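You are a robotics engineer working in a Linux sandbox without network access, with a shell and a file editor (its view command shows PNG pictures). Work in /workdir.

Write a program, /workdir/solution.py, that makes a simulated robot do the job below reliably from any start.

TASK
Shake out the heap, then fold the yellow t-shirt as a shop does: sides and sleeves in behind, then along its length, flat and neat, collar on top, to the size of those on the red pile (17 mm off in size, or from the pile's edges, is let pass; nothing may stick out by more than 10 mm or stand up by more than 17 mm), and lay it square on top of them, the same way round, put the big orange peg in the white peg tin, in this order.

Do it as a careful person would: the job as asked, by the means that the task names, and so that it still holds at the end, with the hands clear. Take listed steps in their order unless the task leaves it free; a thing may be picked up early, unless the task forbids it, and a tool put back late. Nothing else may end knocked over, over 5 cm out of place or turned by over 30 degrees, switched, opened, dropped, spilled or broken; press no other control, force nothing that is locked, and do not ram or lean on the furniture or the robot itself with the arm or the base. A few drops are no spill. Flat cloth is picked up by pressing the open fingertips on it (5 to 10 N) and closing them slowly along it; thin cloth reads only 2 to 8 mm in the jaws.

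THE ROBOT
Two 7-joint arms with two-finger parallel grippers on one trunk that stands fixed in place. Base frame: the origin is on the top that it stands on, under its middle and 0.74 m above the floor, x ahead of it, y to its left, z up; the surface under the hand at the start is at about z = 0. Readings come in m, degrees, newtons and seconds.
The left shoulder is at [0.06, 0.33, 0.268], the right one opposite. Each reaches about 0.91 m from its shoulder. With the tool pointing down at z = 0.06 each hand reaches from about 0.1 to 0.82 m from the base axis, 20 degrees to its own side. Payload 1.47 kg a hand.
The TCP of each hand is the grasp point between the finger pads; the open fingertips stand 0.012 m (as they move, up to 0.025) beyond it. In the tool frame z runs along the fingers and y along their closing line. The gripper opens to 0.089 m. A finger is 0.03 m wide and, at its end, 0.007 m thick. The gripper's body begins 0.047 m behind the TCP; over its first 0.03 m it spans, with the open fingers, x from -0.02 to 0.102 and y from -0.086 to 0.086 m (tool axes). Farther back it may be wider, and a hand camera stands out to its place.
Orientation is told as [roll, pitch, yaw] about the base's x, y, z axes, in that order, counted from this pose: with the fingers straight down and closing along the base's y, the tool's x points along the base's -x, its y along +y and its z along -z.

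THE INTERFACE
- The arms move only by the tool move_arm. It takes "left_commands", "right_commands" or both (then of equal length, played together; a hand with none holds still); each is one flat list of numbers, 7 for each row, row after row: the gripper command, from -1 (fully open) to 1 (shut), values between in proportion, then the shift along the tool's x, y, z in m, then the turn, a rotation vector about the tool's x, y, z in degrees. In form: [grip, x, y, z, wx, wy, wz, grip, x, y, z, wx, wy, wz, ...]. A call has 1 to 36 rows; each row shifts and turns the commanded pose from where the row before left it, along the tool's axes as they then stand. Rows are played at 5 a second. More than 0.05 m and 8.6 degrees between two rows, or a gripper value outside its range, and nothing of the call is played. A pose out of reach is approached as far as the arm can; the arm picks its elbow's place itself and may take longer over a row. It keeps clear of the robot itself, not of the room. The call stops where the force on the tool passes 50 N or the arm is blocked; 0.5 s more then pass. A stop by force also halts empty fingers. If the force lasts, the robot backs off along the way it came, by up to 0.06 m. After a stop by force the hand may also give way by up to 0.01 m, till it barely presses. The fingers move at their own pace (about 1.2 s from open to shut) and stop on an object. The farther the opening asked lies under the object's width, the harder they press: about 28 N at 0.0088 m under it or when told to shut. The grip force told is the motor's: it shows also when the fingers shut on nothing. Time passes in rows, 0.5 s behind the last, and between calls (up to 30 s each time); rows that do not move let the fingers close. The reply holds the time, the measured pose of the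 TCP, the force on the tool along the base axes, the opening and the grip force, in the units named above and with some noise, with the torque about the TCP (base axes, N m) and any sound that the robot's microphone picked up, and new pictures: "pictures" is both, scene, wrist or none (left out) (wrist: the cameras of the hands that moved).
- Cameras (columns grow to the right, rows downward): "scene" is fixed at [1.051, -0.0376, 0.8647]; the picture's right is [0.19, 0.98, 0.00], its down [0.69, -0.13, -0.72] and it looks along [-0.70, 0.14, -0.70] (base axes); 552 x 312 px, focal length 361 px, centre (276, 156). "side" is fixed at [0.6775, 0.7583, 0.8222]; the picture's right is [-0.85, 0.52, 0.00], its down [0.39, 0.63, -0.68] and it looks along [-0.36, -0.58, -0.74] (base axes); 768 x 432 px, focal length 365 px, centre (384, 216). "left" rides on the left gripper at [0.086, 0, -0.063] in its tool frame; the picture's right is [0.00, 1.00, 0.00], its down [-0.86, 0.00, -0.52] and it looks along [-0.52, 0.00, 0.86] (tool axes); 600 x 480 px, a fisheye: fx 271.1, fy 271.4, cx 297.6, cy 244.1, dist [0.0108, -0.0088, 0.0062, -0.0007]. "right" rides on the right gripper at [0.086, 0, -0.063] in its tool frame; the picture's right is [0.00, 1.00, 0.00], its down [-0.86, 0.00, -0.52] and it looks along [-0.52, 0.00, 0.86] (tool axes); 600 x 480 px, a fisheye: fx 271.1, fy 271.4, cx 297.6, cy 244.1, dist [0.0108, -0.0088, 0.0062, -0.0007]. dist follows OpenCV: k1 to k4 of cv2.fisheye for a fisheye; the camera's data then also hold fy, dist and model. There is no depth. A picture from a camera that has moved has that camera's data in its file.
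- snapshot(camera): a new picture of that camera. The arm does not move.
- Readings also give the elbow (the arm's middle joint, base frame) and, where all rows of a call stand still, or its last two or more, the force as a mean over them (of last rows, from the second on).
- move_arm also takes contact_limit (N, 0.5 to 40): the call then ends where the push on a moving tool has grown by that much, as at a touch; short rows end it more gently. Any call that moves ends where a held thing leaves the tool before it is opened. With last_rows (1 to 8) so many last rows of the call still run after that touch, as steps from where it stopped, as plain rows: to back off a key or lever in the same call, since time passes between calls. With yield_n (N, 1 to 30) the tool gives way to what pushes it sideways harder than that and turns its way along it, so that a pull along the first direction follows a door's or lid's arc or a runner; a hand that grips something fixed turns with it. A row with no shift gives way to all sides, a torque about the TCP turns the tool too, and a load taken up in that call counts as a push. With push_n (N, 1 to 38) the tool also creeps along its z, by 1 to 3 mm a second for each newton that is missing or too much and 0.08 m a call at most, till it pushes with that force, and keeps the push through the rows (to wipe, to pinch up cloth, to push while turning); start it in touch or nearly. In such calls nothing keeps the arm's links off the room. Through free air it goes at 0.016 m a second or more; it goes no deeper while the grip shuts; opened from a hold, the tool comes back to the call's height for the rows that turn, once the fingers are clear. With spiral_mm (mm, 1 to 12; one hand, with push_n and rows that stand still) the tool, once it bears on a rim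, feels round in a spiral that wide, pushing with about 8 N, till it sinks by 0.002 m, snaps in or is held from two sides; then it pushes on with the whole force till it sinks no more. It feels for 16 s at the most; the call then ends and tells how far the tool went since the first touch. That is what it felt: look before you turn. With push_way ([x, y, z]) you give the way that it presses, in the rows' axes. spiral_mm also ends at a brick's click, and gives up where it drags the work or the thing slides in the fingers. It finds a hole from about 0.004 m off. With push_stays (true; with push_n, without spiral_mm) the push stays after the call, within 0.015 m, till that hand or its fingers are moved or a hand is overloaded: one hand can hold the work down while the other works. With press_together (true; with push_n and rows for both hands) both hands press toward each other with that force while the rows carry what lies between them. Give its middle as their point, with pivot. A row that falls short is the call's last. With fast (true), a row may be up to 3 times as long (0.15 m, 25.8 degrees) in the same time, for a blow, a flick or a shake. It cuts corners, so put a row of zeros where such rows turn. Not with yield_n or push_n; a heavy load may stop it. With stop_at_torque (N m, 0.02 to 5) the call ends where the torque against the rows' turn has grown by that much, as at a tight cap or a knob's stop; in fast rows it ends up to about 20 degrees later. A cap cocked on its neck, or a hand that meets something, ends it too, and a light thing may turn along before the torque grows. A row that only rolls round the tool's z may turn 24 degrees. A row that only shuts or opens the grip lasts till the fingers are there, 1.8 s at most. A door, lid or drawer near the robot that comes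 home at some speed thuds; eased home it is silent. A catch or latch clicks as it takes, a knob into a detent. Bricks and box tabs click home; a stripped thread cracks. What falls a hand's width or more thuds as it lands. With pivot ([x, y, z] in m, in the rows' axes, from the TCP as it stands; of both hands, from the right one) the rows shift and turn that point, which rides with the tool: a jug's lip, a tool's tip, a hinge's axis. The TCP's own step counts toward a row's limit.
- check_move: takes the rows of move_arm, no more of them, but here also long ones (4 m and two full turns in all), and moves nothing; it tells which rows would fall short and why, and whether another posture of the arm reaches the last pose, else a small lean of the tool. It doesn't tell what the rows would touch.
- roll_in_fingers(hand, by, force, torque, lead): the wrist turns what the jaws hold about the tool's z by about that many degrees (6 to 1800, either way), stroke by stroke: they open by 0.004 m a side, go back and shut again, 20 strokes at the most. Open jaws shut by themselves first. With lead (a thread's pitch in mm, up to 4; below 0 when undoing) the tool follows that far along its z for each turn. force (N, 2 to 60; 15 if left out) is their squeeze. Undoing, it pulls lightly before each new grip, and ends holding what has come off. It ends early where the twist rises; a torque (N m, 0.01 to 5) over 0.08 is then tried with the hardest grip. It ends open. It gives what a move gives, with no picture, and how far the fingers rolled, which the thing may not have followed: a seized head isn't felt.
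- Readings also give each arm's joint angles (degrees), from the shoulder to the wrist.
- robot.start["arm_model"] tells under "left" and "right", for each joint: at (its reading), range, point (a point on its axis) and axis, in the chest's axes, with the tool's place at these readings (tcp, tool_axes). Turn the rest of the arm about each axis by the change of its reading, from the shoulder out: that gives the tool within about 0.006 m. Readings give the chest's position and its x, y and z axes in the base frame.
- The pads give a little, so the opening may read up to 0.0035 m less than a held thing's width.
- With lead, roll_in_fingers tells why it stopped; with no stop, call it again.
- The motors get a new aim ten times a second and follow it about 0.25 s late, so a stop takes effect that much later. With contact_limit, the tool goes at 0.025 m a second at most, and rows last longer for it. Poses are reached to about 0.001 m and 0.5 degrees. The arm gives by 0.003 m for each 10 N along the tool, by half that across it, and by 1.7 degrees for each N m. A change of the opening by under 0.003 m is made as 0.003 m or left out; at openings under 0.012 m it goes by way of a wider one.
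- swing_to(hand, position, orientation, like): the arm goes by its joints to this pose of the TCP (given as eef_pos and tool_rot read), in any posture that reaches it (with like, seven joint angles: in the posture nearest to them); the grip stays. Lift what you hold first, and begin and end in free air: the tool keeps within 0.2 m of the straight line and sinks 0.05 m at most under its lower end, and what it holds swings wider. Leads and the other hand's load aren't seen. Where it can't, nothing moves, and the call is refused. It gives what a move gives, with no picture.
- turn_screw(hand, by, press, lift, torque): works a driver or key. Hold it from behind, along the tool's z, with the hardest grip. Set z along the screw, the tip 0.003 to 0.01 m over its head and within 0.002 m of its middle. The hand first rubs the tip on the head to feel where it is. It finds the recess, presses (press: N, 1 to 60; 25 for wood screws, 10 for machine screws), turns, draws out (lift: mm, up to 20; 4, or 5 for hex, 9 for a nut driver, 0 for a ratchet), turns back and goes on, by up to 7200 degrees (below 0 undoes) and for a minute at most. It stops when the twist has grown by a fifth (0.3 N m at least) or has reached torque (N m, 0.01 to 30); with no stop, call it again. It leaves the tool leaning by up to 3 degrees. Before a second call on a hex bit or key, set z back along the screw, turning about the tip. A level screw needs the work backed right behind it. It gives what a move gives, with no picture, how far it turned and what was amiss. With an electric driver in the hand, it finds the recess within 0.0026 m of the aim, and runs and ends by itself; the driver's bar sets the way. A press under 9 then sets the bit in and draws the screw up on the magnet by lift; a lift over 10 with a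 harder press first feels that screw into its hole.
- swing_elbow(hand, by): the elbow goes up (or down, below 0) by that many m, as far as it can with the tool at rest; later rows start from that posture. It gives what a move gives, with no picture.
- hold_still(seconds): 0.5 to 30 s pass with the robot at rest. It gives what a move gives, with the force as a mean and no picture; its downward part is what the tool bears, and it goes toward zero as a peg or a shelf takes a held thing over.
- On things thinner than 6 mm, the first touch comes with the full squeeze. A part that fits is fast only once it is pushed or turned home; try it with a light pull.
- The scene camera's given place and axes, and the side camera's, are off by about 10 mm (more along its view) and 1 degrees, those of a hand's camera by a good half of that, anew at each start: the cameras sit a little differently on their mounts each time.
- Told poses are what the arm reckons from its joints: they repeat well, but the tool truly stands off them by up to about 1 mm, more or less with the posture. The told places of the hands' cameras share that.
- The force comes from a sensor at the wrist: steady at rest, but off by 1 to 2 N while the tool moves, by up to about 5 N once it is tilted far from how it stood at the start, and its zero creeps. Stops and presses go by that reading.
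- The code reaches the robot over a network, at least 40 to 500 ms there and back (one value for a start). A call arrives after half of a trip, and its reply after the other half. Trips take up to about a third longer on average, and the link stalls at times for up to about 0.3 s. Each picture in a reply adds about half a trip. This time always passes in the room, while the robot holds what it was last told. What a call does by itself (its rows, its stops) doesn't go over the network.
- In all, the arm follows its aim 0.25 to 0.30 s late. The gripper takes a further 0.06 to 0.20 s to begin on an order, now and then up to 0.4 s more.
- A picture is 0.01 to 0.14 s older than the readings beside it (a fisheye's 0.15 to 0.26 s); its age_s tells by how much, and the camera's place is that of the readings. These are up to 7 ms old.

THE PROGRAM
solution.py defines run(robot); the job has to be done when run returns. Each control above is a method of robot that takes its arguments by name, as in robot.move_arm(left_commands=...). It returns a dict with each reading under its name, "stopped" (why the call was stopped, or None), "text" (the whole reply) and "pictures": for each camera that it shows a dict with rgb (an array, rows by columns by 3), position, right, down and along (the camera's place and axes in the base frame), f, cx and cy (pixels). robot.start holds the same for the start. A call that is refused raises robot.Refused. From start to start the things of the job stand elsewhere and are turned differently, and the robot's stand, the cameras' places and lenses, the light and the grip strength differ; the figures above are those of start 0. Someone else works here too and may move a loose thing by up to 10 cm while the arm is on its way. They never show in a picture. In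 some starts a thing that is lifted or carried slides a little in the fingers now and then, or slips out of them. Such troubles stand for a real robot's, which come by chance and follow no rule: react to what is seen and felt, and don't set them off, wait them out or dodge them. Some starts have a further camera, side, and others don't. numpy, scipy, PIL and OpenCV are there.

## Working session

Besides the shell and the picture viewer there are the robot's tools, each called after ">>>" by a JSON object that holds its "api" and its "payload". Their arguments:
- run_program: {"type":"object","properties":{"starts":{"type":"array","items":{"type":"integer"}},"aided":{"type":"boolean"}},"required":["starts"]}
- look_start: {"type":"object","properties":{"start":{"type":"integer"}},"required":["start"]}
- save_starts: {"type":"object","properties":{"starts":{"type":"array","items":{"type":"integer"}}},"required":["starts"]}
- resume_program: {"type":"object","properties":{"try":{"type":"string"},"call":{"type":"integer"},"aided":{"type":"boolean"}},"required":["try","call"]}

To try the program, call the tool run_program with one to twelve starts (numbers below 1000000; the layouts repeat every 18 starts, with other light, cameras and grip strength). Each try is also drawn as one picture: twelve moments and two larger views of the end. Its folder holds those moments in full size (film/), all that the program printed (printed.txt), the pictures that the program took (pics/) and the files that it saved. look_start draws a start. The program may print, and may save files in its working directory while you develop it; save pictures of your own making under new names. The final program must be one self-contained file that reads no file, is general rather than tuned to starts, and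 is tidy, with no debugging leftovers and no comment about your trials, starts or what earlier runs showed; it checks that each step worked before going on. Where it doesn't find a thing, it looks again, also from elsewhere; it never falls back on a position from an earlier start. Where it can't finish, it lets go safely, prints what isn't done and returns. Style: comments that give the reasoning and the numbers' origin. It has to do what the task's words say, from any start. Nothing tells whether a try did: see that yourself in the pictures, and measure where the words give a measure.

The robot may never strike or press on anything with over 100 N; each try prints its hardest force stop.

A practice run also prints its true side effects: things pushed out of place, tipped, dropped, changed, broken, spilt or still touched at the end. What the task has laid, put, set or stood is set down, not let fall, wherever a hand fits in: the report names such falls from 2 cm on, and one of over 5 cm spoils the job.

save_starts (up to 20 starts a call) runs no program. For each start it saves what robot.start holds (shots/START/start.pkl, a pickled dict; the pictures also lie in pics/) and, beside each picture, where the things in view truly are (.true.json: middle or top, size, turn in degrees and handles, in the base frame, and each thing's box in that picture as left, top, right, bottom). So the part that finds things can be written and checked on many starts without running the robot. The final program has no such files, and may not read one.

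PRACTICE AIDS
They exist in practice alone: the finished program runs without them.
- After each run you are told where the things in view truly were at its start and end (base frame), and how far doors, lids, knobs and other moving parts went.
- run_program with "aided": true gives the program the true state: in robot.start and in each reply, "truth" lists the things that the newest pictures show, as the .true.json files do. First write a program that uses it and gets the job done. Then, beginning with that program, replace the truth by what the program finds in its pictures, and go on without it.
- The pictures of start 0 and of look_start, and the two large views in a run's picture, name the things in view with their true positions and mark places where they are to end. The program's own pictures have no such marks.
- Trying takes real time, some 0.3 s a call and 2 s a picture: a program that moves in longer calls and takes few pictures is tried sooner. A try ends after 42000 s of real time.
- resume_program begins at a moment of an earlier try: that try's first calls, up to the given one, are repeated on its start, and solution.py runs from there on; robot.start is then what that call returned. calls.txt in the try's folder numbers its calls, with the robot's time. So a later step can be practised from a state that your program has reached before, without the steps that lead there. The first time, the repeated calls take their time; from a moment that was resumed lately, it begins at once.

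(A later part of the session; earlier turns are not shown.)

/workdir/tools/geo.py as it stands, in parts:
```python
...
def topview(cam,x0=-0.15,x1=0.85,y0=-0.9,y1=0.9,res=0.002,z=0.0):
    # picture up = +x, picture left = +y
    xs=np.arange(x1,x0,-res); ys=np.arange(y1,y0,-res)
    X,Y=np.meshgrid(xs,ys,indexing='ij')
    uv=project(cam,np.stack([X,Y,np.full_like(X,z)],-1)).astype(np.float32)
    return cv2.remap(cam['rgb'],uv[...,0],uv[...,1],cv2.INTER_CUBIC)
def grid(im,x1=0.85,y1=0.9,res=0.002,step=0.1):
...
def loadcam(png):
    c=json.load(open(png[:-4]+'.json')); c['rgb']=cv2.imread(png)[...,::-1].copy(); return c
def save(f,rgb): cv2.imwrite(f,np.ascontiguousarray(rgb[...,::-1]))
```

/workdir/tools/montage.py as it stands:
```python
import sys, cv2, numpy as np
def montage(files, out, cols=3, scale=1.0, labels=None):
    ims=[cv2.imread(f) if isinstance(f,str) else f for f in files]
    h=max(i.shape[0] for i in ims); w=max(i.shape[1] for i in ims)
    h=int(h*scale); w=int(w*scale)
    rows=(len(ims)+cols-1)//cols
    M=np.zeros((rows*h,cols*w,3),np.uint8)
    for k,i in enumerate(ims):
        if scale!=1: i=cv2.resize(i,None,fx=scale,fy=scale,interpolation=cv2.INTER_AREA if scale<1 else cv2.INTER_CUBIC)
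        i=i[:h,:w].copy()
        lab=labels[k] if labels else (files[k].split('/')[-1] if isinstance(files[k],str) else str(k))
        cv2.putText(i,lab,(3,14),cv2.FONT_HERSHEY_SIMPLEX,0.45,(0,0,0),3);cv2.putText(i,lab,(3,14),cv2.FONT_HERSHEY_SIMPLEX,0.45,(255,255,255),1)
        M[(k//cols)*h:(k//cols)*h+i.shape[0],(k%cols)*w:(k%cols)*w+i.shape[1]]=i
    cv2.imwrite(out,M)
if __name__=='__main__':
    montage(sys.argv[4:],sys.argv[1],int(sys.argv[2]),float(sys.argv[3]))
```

View /workdir/runs/003_start0/film.png

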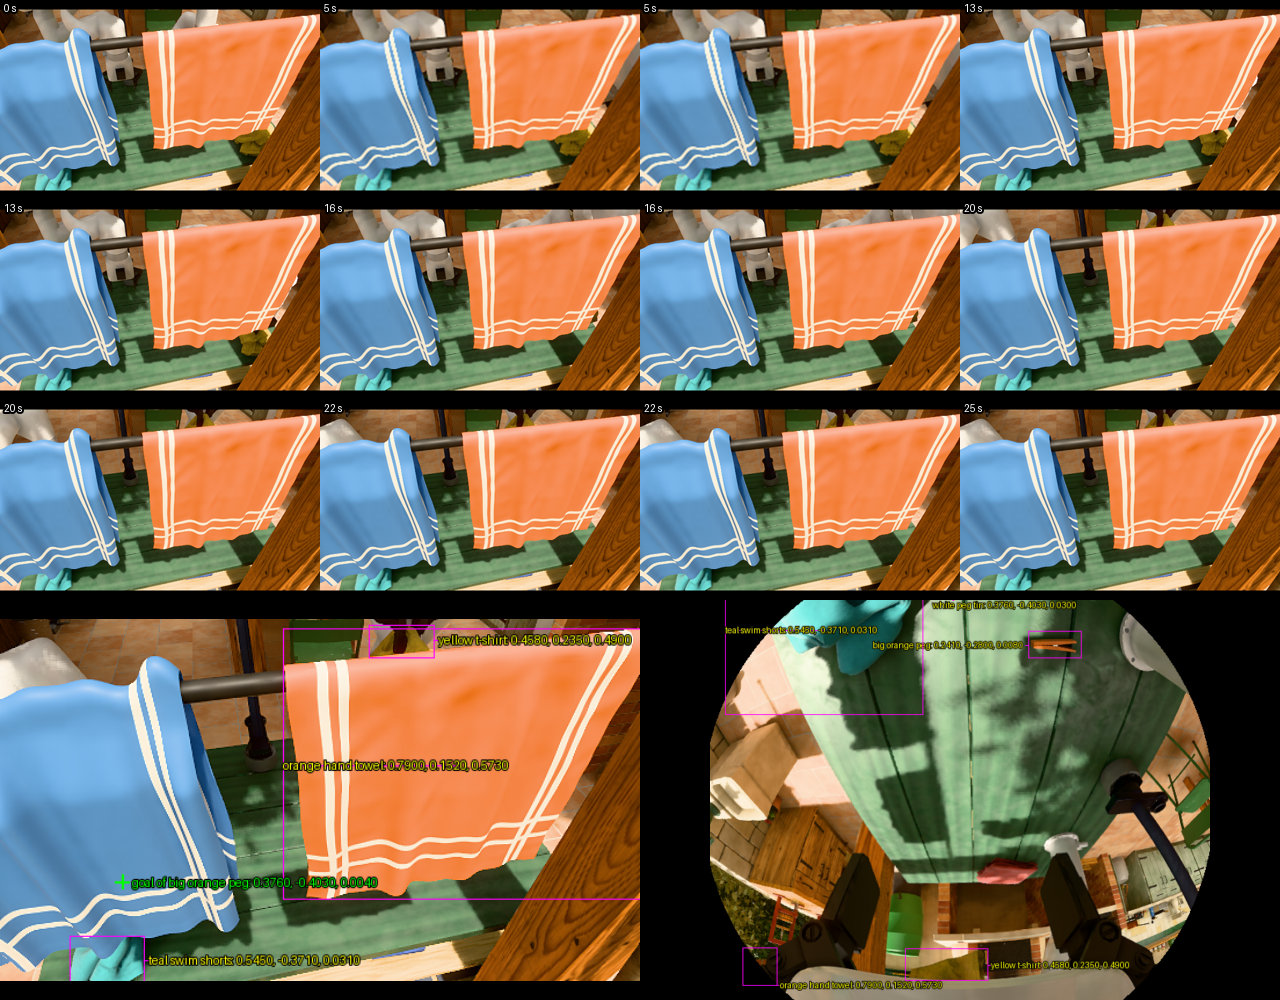

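```bash
cd /workdir; P=runs/003_start0/pics; python3 tools/montage.py view/a.png 3 1 $P/001_left.png $P/002_left.png $P/004_left.png $P/006_left.png $P/007_left.png $P/008_right.png; python3 -c "
import sys; sys.path.insert(0,'tools')
from geo import *
c=loadcam('$P/001_left.png')
save('view/b.png',grid(topview(c,0.08,0.40,0.37,0.69,0.0004,0.042),0.40,0.69,0.0004,0.05))
"; head -40 runs/003_start0/printed.txt | cut -c1-300
```

```text
/workdir/runs/003_start0 ['.link', 'solution.py', 'printed.txt', 'pics'] solution.py
dict_keys(['stopped', 'text', 'clock', 'left_eef_pos', 'left_tool_rot', 'left_ft_force', 'left_torque', 'left_opening', 'left_grip_force', 'left_joint angles', 'left_elbow', 'right_eef_pos', 'right_tool_rot', 'right_ft_force', 'right_torque', 'right_opening', 'right_grip_force', 'right_joint angles'
t=2.3 real 6.7 ('l', [0.2691, 0.5299, 0.22], [-0.2, 25.1, -0.1], [0.0, -0.2, -0.1], 0.0889) None
clock: 2.3
left_eef_pos: [0.2691, 0.5299, 0.22]
left_tool_rot: [-0.2, 25.1, -0.1]
left_ft_force: [0.0, -0.2, -0.1]
left_torque: [0.04, 0.0, 0.0]
left_opening: 0.0889
left_grip_force: 0.0
left_joint angles: [56.7, -63.6, -63.4, 129.6, -47.0, 115.8, -165.5]
left_elbow: [-0.039, 0.5661, 0.4188]
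right_eef_pos: [0.3884, -0.0488, 0.2893]
right_tool_rot: [0.0, 0.0, -0.1]
right_ft_force: [0.1, 0.0, 0.1]
right_torque: [0.01, 0.02, 0.0]
right_opening: 0.0889
right_grip_force: 0.1
right_joint angles: [36.0, -8.9, 4.2, 116.4, 0.7, 72.5, -139.9]
right_elbow: [0.0632, -0.3231, 0.5659]
left joints allow a turn about the tool's z of: [40.0, -360.0]
chest position: [-0.0, 0.0, 0.268]
chest axes: [[1.0, 0.0, 0.0], [0.0, 1.0, 0.0], [0.0, 0.0, 1.0]]
  TRUTH {'name': 'yellow t-shirt', 'centre': [0.572, 0.541, 0.032], 'corners': [[0.634, 0.43, 0.008], [0.676, 0.51, 0.002], [0.489, 0.631, 0.004], [0.466, 0.579, 0.004]], 'top_z': 0.111, 'own_corners': [[0.494, 0.527, 0.001], [0.565, 0.544, 0.001], [0.633, 0.45, 0.001], [0.508, 0.611, 0.001]], 'lies
  TRUTH {'name': 'big orange peg', 'centre': [0.241, -0.28, 0.008], 'size': [0.068, 0.018, 0.016], 'yaw': 5.0, 'tilt': 0, 'foot_top_z': [0.0, 0.016]}
  TRUTH {'name': 'white peg tin', 'top': [0.376, -0.403, 0.004], 'size': [0.058, 0.058], 'yaw': 172.0}
  TRUTH {'name': 'folded red t-shirt', 'centre': [0.24, 0.526, 0.031], 'size': [0.189, 0.229, 0.021], 'yaw': -110.0, 'tilt': 0, 'foot_top_z': [0.021, 0.042]}
  TRUTH {'name': 'folded red t-shirt', 'centre': [0.236, 0.533, 0.01], 'size': [0.189, 0.229, 0.021], 'yaw': -112.0, 'tilt': 0, 'foot_top_z': [0.0, 0.021]}
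  TRUTH {'name': 'teal swim shorts', 'centre': [0.545, -0.371, 0.031], 'corners': [[0.602, -0.463, 0.008], [0.656, -0.381, 0.008], [0.534, -0.257, 0.022], [0.444, -0.409, 0.006]], 'top_z': 0.106, 'own_corners': [[0.502, -0.339, 0.001], [0.531, -0.451, 0.001], [0.578, -0.413, 0.004], [0.599, -0.378, 
  TRUTH {'name': 'white peg tin', 'centre': [0.376, -0.403, 0.03], 'size': [0.09, 0.09, 0.06], 'yaw': -98.0, 'tilt': 0, 'foot_top_z': [0.0, 0.06]}
t=5.2 real 8.3 ('l', [0.5704, 0.5399, 0.2501], [0.2, 25.1, 0.3], [0.1, -0.1, 0.1], 0.0889) None
  TRUTH {'name': 'yellow t-shirt', 'centre': [0.572, 0.541, 0.032], 'corners': [[0.634, 0.43, 0.008], [0.676, 0.51, 0.002], [0.489, 0.631, 0.004], [0.466, 0.579, 0.004]], 'top_z': 0.111, 'own_corners': [[0.494, 0.527, 0.001], [0.565, 0.544, 0.001], [0.633, 0.45, 0.001], [0.508, 0.611, 0.001]], 'lies
t=7.2 real 5.7 ('l', [0.5702, 0.5403, 0.1407], [-0.2, -0.3, -0.2], [-0.4, 0.0, 0.0], 0.0889) None
  TRUTH {'name': 'yellow t-shirt', 'centre': [0.572, 0.541, 0.032], 'corners': [[0.634, 0.43, 0.008], [0.676, 0.51, 0.002], [0.489, 0.631, 0.004], [0.466, 0.579, 0.004]], 'top_z': 0.111, 'own_corners': [[0.494, 0.527, 0.001], [0.565, 0.544, 0.001], [0.633, 0.45, 0.001], [0.508, 0.611, 0.001]], 'lies
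t=9.0 real 15.0 ('l', [0.5702, 0.5394, 0.0701], [0.2, 0.4, -0.1], [-0.2, 0.1, 0.3], 0.0889) None
t=13.4 real 101.0 ('l', [0.5699, 0.5395, 0.0703], [0.3, -0.1, -0.2], [-0.2, 0.2, 0.2], 0.0092) None
  TRUTH {'name': 'yellow t-shirt', 'centre': [0.57, 0.544, 0.027], 'corners': [[0.638, 0.437, 0.004], [0.672, 0.537, 0.003], [0.489, 0.631, 0.004], [0.472, 0.529, 0.011]], 'top_z': 0.097, 'own_corners': [[0.493, 0.527, 0.001], [0.564, 0.54, 0.001], [0.632, 0.45, 0.001], [0.508, 0.611, 0.001]], 'lies
t=15.9 real 72.3 ('l', [0.5507, 0.5007, 0.35], [0.3, 0.0, -0.1], [-0.5, -0.2, -0.4], 0.0092) None
  TRUTH {'name': 'yellow t-shirt', 'centre': [0.545, 0.502, 0.268], 'corners': [[0.441, 0.458, 0.206], [0.648, 0.468, 0.276], [0.645, 0.524, 0.219], [0.458, 0.512, 0.131]], 'top_z': 0.377, 'own_corners': [[0.483, 0.461, 0.209], [0.523, 0.492, 0.245], [0.627, 0.464, 0.199], [0.454, 0.492, 0.113]], 'l
t=19.6 real 131.7 ('l', [0.4622, 0.2327, 0.5729], [0.1, 0.0, 0.0], [-0.5, 0.2, -0.8], 0.0092) ('r', [0.3544, -0.2789, 0.3456], [0.0, 0.1, 82.4], [0.3, 0.2, 0.1], 0.0889) None
```

View /workdir/view/a.png

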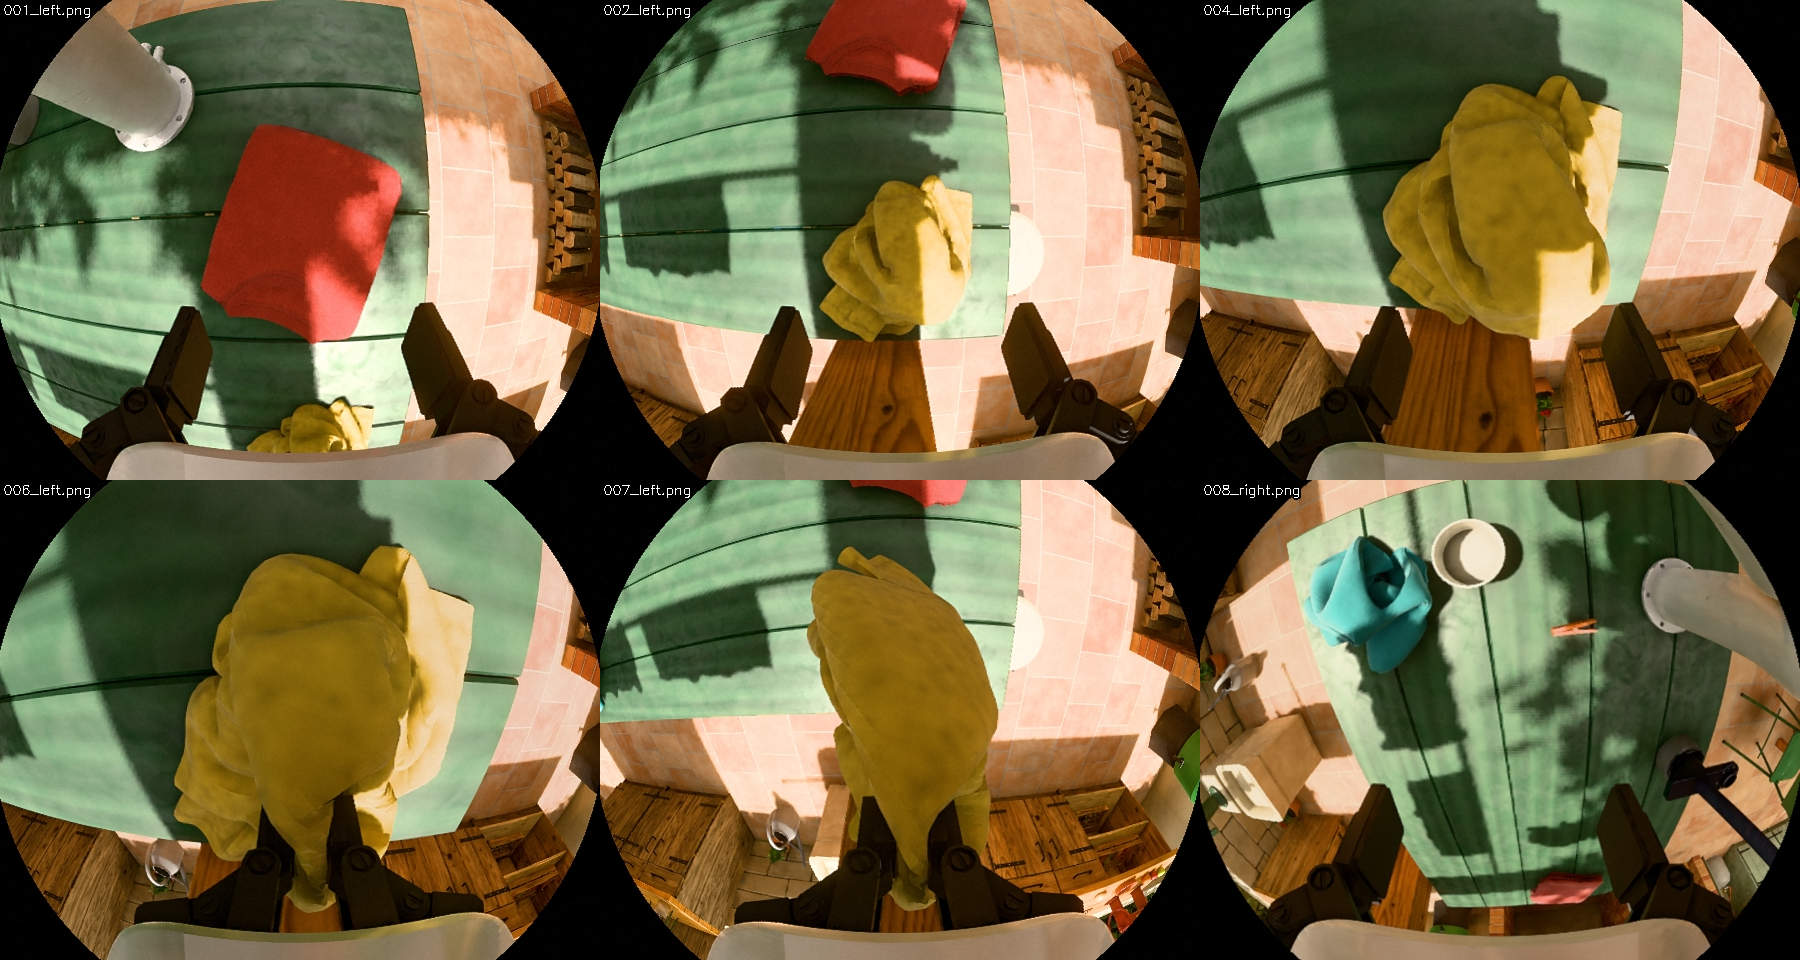

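View /workdir/view/b.png

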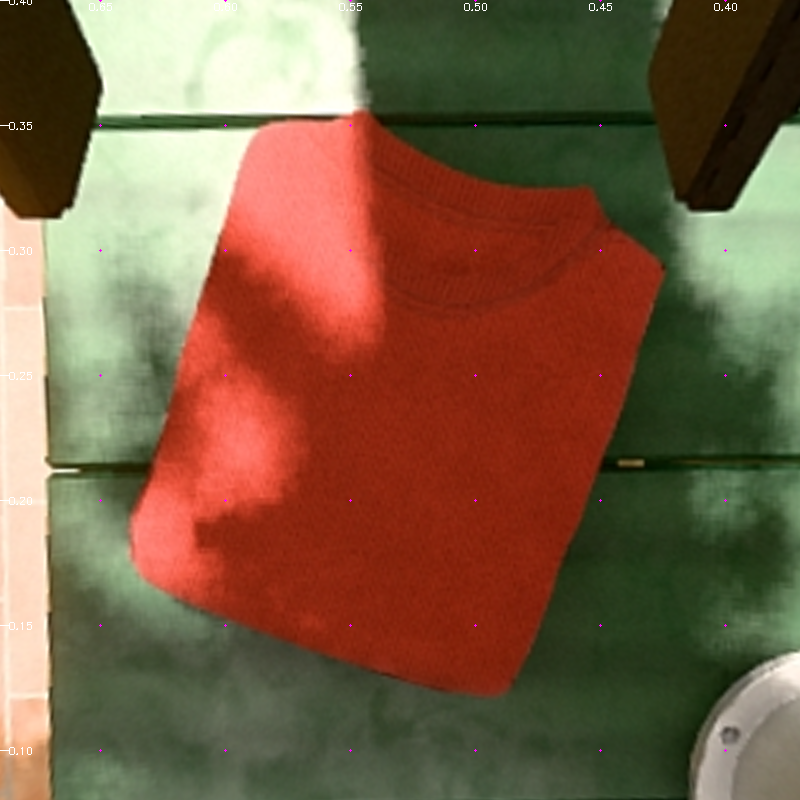

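```bash
cd /workdir; cat > base.py <<'E'
import numpy as np, time, os, re, json
from scipy.spatial.transform import Rotation as Rot
np.set_printoptions(precision=3,suppress=True,linewidth=200)
R0=np.diag([-1.,1.,-1.])
HANDS=('left','right'); SIDE={'left':1,'right':-1}
def rpy(r=0,p=0,y=0): return Rot.from_euler('xyz',[r,p,y],degrees=True).as_matrix()@R0
def to_rpy(R): return Rot.from_matrix(R@R0).as_euler('xyz',degrees=True)
def unit(v): v=np.asarray(v,float); return v/np.linalg.norm(v)
def frame(z,x):
    z=unit(z); x=np.asarray(x,float); x=unit(x-z*(x@z)); return np.column_stack([x,np.cross(z,x),z])
def hdir(a): a=np.radians(a); return np.array([np.cos(a),np.sin(a),0.])
def tool(cam,lean=0,toward=None):
    """camera side at azimuth cam; fingers lean by `lean` toward azimuth `toward`"""
    R=frame([0,0,-1],hdir(cam))
    if lean: R=Rot.from_rotvec(np.cross([0,0,-1],hdir(toward))*np.radians(lean)).as_matrix()@R
    return R
def rodr(a,t):
    K=np.array([[0,-a[2],a[1]],[a[2],0,-a[0]],[-a[1],a[0],0]]); return np.eye(3)+np.sin(t)*K+(1-np.cos(t))*K@K
class Kin:
    def __init__(s,m,chest):
        s.at=np.radians(m['at']); s.pt=np.array(m['point'])+chest; s.ax=np.array([unit(a) for a in m['axis']])
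        s.tcp=np.array(m['tcp'])+chest; s.R=np.array(m['tool_axes']).T; s.R=Rot.from_matrix(s.R).as_matrix()
        s.lim=np.radians(m['range'])
    def fk(s,q):
        R=np.eye(3); t=np.zeros(3); P=[];A=[]
        for i in range(7):
            P.append(R@s.pt[i]+t); A.append(R@s.ax[i])
            Ri=rodr(s.ax[i],q[i]-s.at[i]); t=t+R@(s.pt[i]-Ri@s.pt[i]); R=R@Ri
        return R@s.tcp+t,R@s.R,np.array(P),np.array(A)
    def ik(s,p,R,q,it=60,pref=None):
        q=np.array(q,float)
        for k in range(it):
            x,Rc,P,A=s.fk(q)
            e=np.r_[p-x,0.3*Rot.from_matrix(R@Rc.T).as_rotvec()]
            if np.linalg.norm(e)<2e-4 and (pref is None or k>it//2): break
            J=np.vstack([np.cross(A,x-P).T,0.3*A.T])
            Ji=J.T@np.linalg.inv(J@J.T+1e-4*np.eye(6)); dq=Ji@e
            if pref is not None and k<it//2: dq+=0.3*(np.eye(7)-Ji@J)@(pref(q)-q)
            dq*=min(1,0.3/np.abs(dq).max())
            q=np.clip(q+dq,s.lim[:,0]+0.03,s.lim[:,1]-0.03)
        return q,np.linalg.norm(e)
    def posture(s,p,R):
        d=p-s.pt[0]; az=np.arctan2(d[1],d[0])*s.ax[0][2]
        best=None
        for j7 in (0,2,-2):
            q,e=s.ik(p,R,[az,0,0,1.9,0,1.3,j7],pref=lambda q:np.r_[q[0],q[1],0,q[3],q[4]*0.5,q[5],q[6]*0.8])
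            c=e*100+abs(q[2])*0.3+abs(q[4])*0.1+abs(q[6])*0.05
            if best is None or c<best[0]: best=(c,q,e)
        return best[1],best[2]
class Track:
    def __init__(s,p,R,g): s.p=[np.array(p,float)]; s.R=[R]; s.g=[g]
    def need(s,p,R,step,turn):
        p=s.p[-1] if p is None else np.array(p,float); R=s.R[-1] if R is None else R
        return int(np.ceil(max(np.linalg.norm(p-s.p[-1])/step,np.degrees(Rot.from_matrix(s.R[-1].T@R).magnitude())/turn)-1e-6))
    def to(s,p=None,R=None,g=None,n=1,step=0.048,turn=8.4):
        n=max(n,s.need(p,R,step,turn))
        p0,Ra,g0=s.p[-1],s.R[-1],s.g[-1]
        p=p0 if p is None else np.array(p,float); R=Ra if R is None else R; g=g0 if g is None else g
        w=Rot.from_matrix(Ra.T@R).as_rotvec()
        for i in range(1,n+1):
            s.p.append(p0+(p-p0)*i/n); s.R.append(Ra@Rot.from_rotvec(w*i/n).as_matrix()); s.g.append(g0+(g-g0)*i/n)
        return s
    def by(s,d,**k): return s.to(s.p[-1]+d,**k)
    def wait(s,n): return s.to(n=n) if n>0 else s
    def __len__(s): return len(s.p)-1
    def rows(s,a,b):
        out=[]
        for i in range(a,b):
            out+=[s.g[i+1],*(s.R[i].T@(s.p[i+1]-s.p[i])),*np.degrees(Rot.from_matrix(s.R[i].T@s.R[i+1]).as_rotvec())]
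        return [float(v) for v in out]
def both(a,b,pa=None,pb=None,Ra=None,Rb=None,g=None,n=1,step=0.048,turn=8.4):
    m=max(len(a),len(b)); a.wait(m-len(a)); b.wait(m-len(b))
    n=max(n,a.need(pa,Ra,step,turn),b.need(pb,Rb,step,turn))
    a.to(pa,Ra,g,n,step,turn); b.to(pb,Rb,g,n,step,turn)
def G(opening): return float(np.clip(1-2*opening/0.089,-1,1))
class Bot:
    def __init__(s,robot,model=None):
        s.r=robot; s.last=robot.start; s.grip={h:(1 if robot.start[h+'_opening']<0.03 and robot.start[h+'_grip_force']>5 else G(robot.start[h+'_opening'])) for h in HANDS}
        import pickle
        st=robot.start if 'arm_model' in robot.start else pickle.load(open('/workdir/shots/0/start.pkl','rb'))
        s.kin={h:Kin(st['arm_model'][h],np.array(st['chest position'])) for h in HANDS}
        s.n=0; s.T={}; s.see(s.last); s.t0=time.time()
        m=re.search(r'start(\d+)',os.getcwd()); s.start=int(m.group(1)) if m else -1
    def see(s,L):
        T=L.get('truth',[])
        if isinstance(T,dict): T=T.get('things',T)
        for t in T[::-1]: s.T[t['name']+('_top' if 'top' in t else '')]=t
    def pos(s,h): return np.array(s.last[h+'_eef_pos'],float)
    def rot(s,h): return rpy(*s.last[h+'_tool_rot'])
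    def track(s,h): t=Track(s.pos(h),s.rot(h),s.grip[h]); t.h=h; return t
    def do(s,name,hs,**k):
        t=time.time(); c=s.last['clock']; L=getattr(s.r,name)(**k); s.last={**s.last,**L}; s.n+=1; s.see(L); L=s.last
        print('#%d %s t=%.1f (+%.1f) real %.0f'%(s.n,name,L['clock'],L['clock']-c,time.time()-t),L['stopped'] or '')
        for h in hs: print('     ',h[0],L[h+'_eef_pos'],L[h+'_tool_rot'],'F',L[h+'_ft_force'],'o',L[h+'_opening'],'q',np.round(L[h+'_joint angles']).astype(int).tolist())
        for l in L['text'].split('\n'):
            if not re.match(r'(clock|left_|right_|chest|(left|right) joints allow)',l) and l.strip(): print('      >',l[:300])
        return L
    def play(s,*tr,pictures='none',**kw):
        N=max(len(t) for t in tr)
        for t in tr: t.wait(N-len(t))
        for a in range(0,N,36):
            b=min(N,a+36)
            L=s.do('move_arm',[t.h for t in tr],pictures=pictures if b==N else 'none',**{t.h+'_commands':t.rows(a,b) for t in tr},**kw)
            for t in tr: s.grip[t.h]=t.g[b]
            if L['stopped']: break
        for t in tr:
            e=np.linalg.norm(s.pos(t.h)-t.p[-1])
            if e>0.006: print('      !! %s off by %.3f, wanted'%(t.h,e),t.p[-1])
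        if pictures!='none': s.tell()
        return L
    def swing(s,h,p,R):
        p=np.array(p,float); q,e=s.kin[h].posture(p,R)
        print('  swing',h,np.degrees(q).round(),round(e,4))
        return s.do('swing_to',[h],hand=h,position=p.tolist(),orientation=to_rpy(R).tolist(),like=np.degrees(q).tolist())
    def snap(s,c):
        L=s.do('snapshot',[],camera=c); s.tell(); return L['pictures'][c]
    def tell(s):
        t=s.T.get('yellow t-shirt')
        if t: print('      Y own',t['own_corners'],'neck',t['neck'],'c',t['centre'],'top',t['top_z'],'open',t['lies_open'])
    def own(s): return np.array(s.T['yellow t-shirt']['own_corners'])
E
python3 -c "
from base import *
import pickle
st=pickle.load(open('shots/0/start.pkl','rb'))
k={h:Kin(st['arm_model'][h],np.array(st['chest position'])) for h in HANDS}
s2=pickle.load(open('shots/17/start.pkl','rb'))
for h in HANDS:
    x,R,P,A=k[h].fk(np.radians(s2[h+'_joint angles'])); print(x,s2[h+'_eef_pos'],to_rpy(R))
for p,R in [([0.5,0.6,0.0],tool(0)),([0.5,0.6,0.0],tool(90)),([0.45,0.1,0.75],tool(0,70,-30)),([0.45,0.1,0.75],tool(-30,70,-30)),([0.45,0.1,0.75],tool(60,70,-30)),([0.45,0.1,0.75],tool(150,70,-30)),([0.45,0.1,0.7],tool(60,45,-30)),([0.45,0.1,0.65],tool(60,30,-30)),([0.45,0.1,0.15],tool(60,80,-30)),([0.45,0.1,0.15],tool(-30,80,-30)),([0.7,-0.3,0.],tool(60)),([0.6,-0.3,0.],tool(60)),([0.15,-0.3,0.],tool(60))]:
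    t=time.time();q,e=k['left'].posture(np.array(p),R); print(p,np.degrees(q).round(),round(e,4),time.time()-t)
"
```

```text
[0.359 0.373 0.368] [0.3594, 0.3727, 0.3681] [0.22  0.153 0.186]
[0.387 0.056 0.294] [0.3877, 0.0558, 0.2947] [ 0.01  -0.003 -0.013]
[0.5, 0.6, 0.0] [-34.  30.   3. 118.  -2.  32. -30.] 0.0 0.026386260986328125
[0.5, 0.6, 0.0] [-27.  30.  -5. 118.   5.  32.  55.] 0.0 0.024454116821289062
[0.45, 0.1, 0.75] [ 28. -27.   2.  93.   1.  44.  30.] 0.0 0.028633594512939453
[0.45, 0.1, 0.75] [ 30. -27.   0.  93.  -1.  44.   1.] 0.0 0.03176307678222656
[0.45, 0.1, 0.75] [ 19. -27.   7.  93.   8.  44.  85.] 0.0 0.03470325469970703
[0.45, 0.1, 0.75] [  55.  -28.  -14.   92.  -20.   46. -167.] 0.0 0.026897907257080078
[0.45, 0.1, 0.7] [ 25. -13.   4.  69.   1.  79.  90.] 0.0 0.04750800132751465
[0.45, 0.1, 0.65] [29. -5.  1. 59. -0. 95. 91.] 0.0 0.039096832275390625
[0.45, 0.1, 0.15] [ 17.  39.  14. 159.  -0. -93.  81.] 0.0238 0.04106855392456055
[0.45, 0.1, 0.15] [ 31.  38.  -0. 159.   1. -93.   1.] 0.0234 0.04164838790893555
[0.7, -0.3, 0.0] [ 45.  87.  -0.  13.   0.  75. 105.] 0.1573 0.04058384895324707
[0.6, -0.3, 0.0] [ 50.  79.  -1.  27.   1.  70. 109.] 0.0957 0.04360628128051758
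[0.15, -0.3, 0.0] [ 90.  49. -10.  83.  10.  48. 136.] 0.0 0.029610872268676758
```

```bash
cd /workdir; cat >> base.py <<'E'
def tipext(o):
    y=0.0355-(0.089-o)/2
    return 0.012+np.sqrt(0.055**2-y*y)-0.042
E
cat > solution.py <<'E'
import sys,os
sys.path.insert(0,'/workdir')
from base import *
def run(robot):
    print('T0',time.time())
    b=Bot(robot); b.tell()
    own=b.own(); c=np.array(b.T['yellow t-shirt']['centre'])
    peg=np.array(b.T['big orange peg']['centre']); yc=peg[1]+0.33
    b.swing('right',[0.35,yc-0.42,0.35],tool(-90))
    b.swing('left',[0.40,yc+0.1,0.2],tool(60))
    if b.start==7:
        for o in (0.089,0.04):
            t=b.track('left').to([0.40,yc+0.1,tipext(o)+0.008],g=G(o)).wait(3); b.play(t)
            t=b.track('left').by([0,0,-0.008]).wait(3); b.play(t)
            t=b.track('left').by([0,0,-0.002]).wait(3); b.play(t)
            t=b.track('left').by([0,0,0.03]); b.play(t)
        b.play(b.track('left').by([0,0,0.15]))
    k={7:3,13:2,5:None,9:0}[b.start]
    if k is None:
        R=tool(60); p=c*[1,1,0]+[0,0,0.07]
        t=b.track('left').to(p+[0,0,0.12],R).to(p).to(g=1).wait(5)
    else:
        d=unit((c-own[k])*[1,1,0]); az=np.degrees(np.arctan2(d[1],d[0]))
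        cam=(az+90+45)%180-45
        R=tool(cam); p=own[k]*[1,1,0]+d*0.012+[0,0,tipext(0.05)-0.001]
        t=b.track('left').to(p+[0,0,0.17],R,g=G(0.05)).wait(1); b.play(t,pictures='wrist')
        t=b.track('left').to(p+[0,0,0.02]).to(p,n=2).wait(1).to(p+[0,0,0.001],g=1,n=5).wait(2)
    t.by([0,0,0.25]); b.play(t,pictures='wrist')
    top=np.array([0.40,yc+0.05,0.70])
    t=b.track('left').to(top,tool(70,45,-35))
    r=b.track('right').to([0.38,yc-0.36,0.42],tool(-90,45,90))
    b.play(t,r,pictures='both'); b.snap('side')
    if k is None:
        t=b.track('left')
        for i in range(3): t.by([0,0,-0.12],step=0.14).wait(1).by([0,0,0.12],step=0.14).wait(1)
        r=b.track('right').wait(len(t))
        b.play(t,r,fast=True,pictures='both'); b.snap('side')
    # lay down along y
    t=b.track('left').to([0.42,yc+0.25,0.55],tool(70,30,-35)).to([0.42,yc+0.1,0.2],tool(70)).to([0.42,yc-0.1,0.08]).to([0.42,yc-0.2,0.04]).to(g=-1).wait(3).by([0,0,0.1])
    r=b.track('right').to([0.3,yc-0.55,0.42],tool(-90))
    b.play(t,r)
    t=b.track('left').to([0.42,yc,0.38],tool(70,25,70)).wait(1); b.play(t,pictures='both'); b.snap('side')
    robot.hold_still(seconds=2)
    print('T1',time.time())
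E
```

```text
(no output)
```

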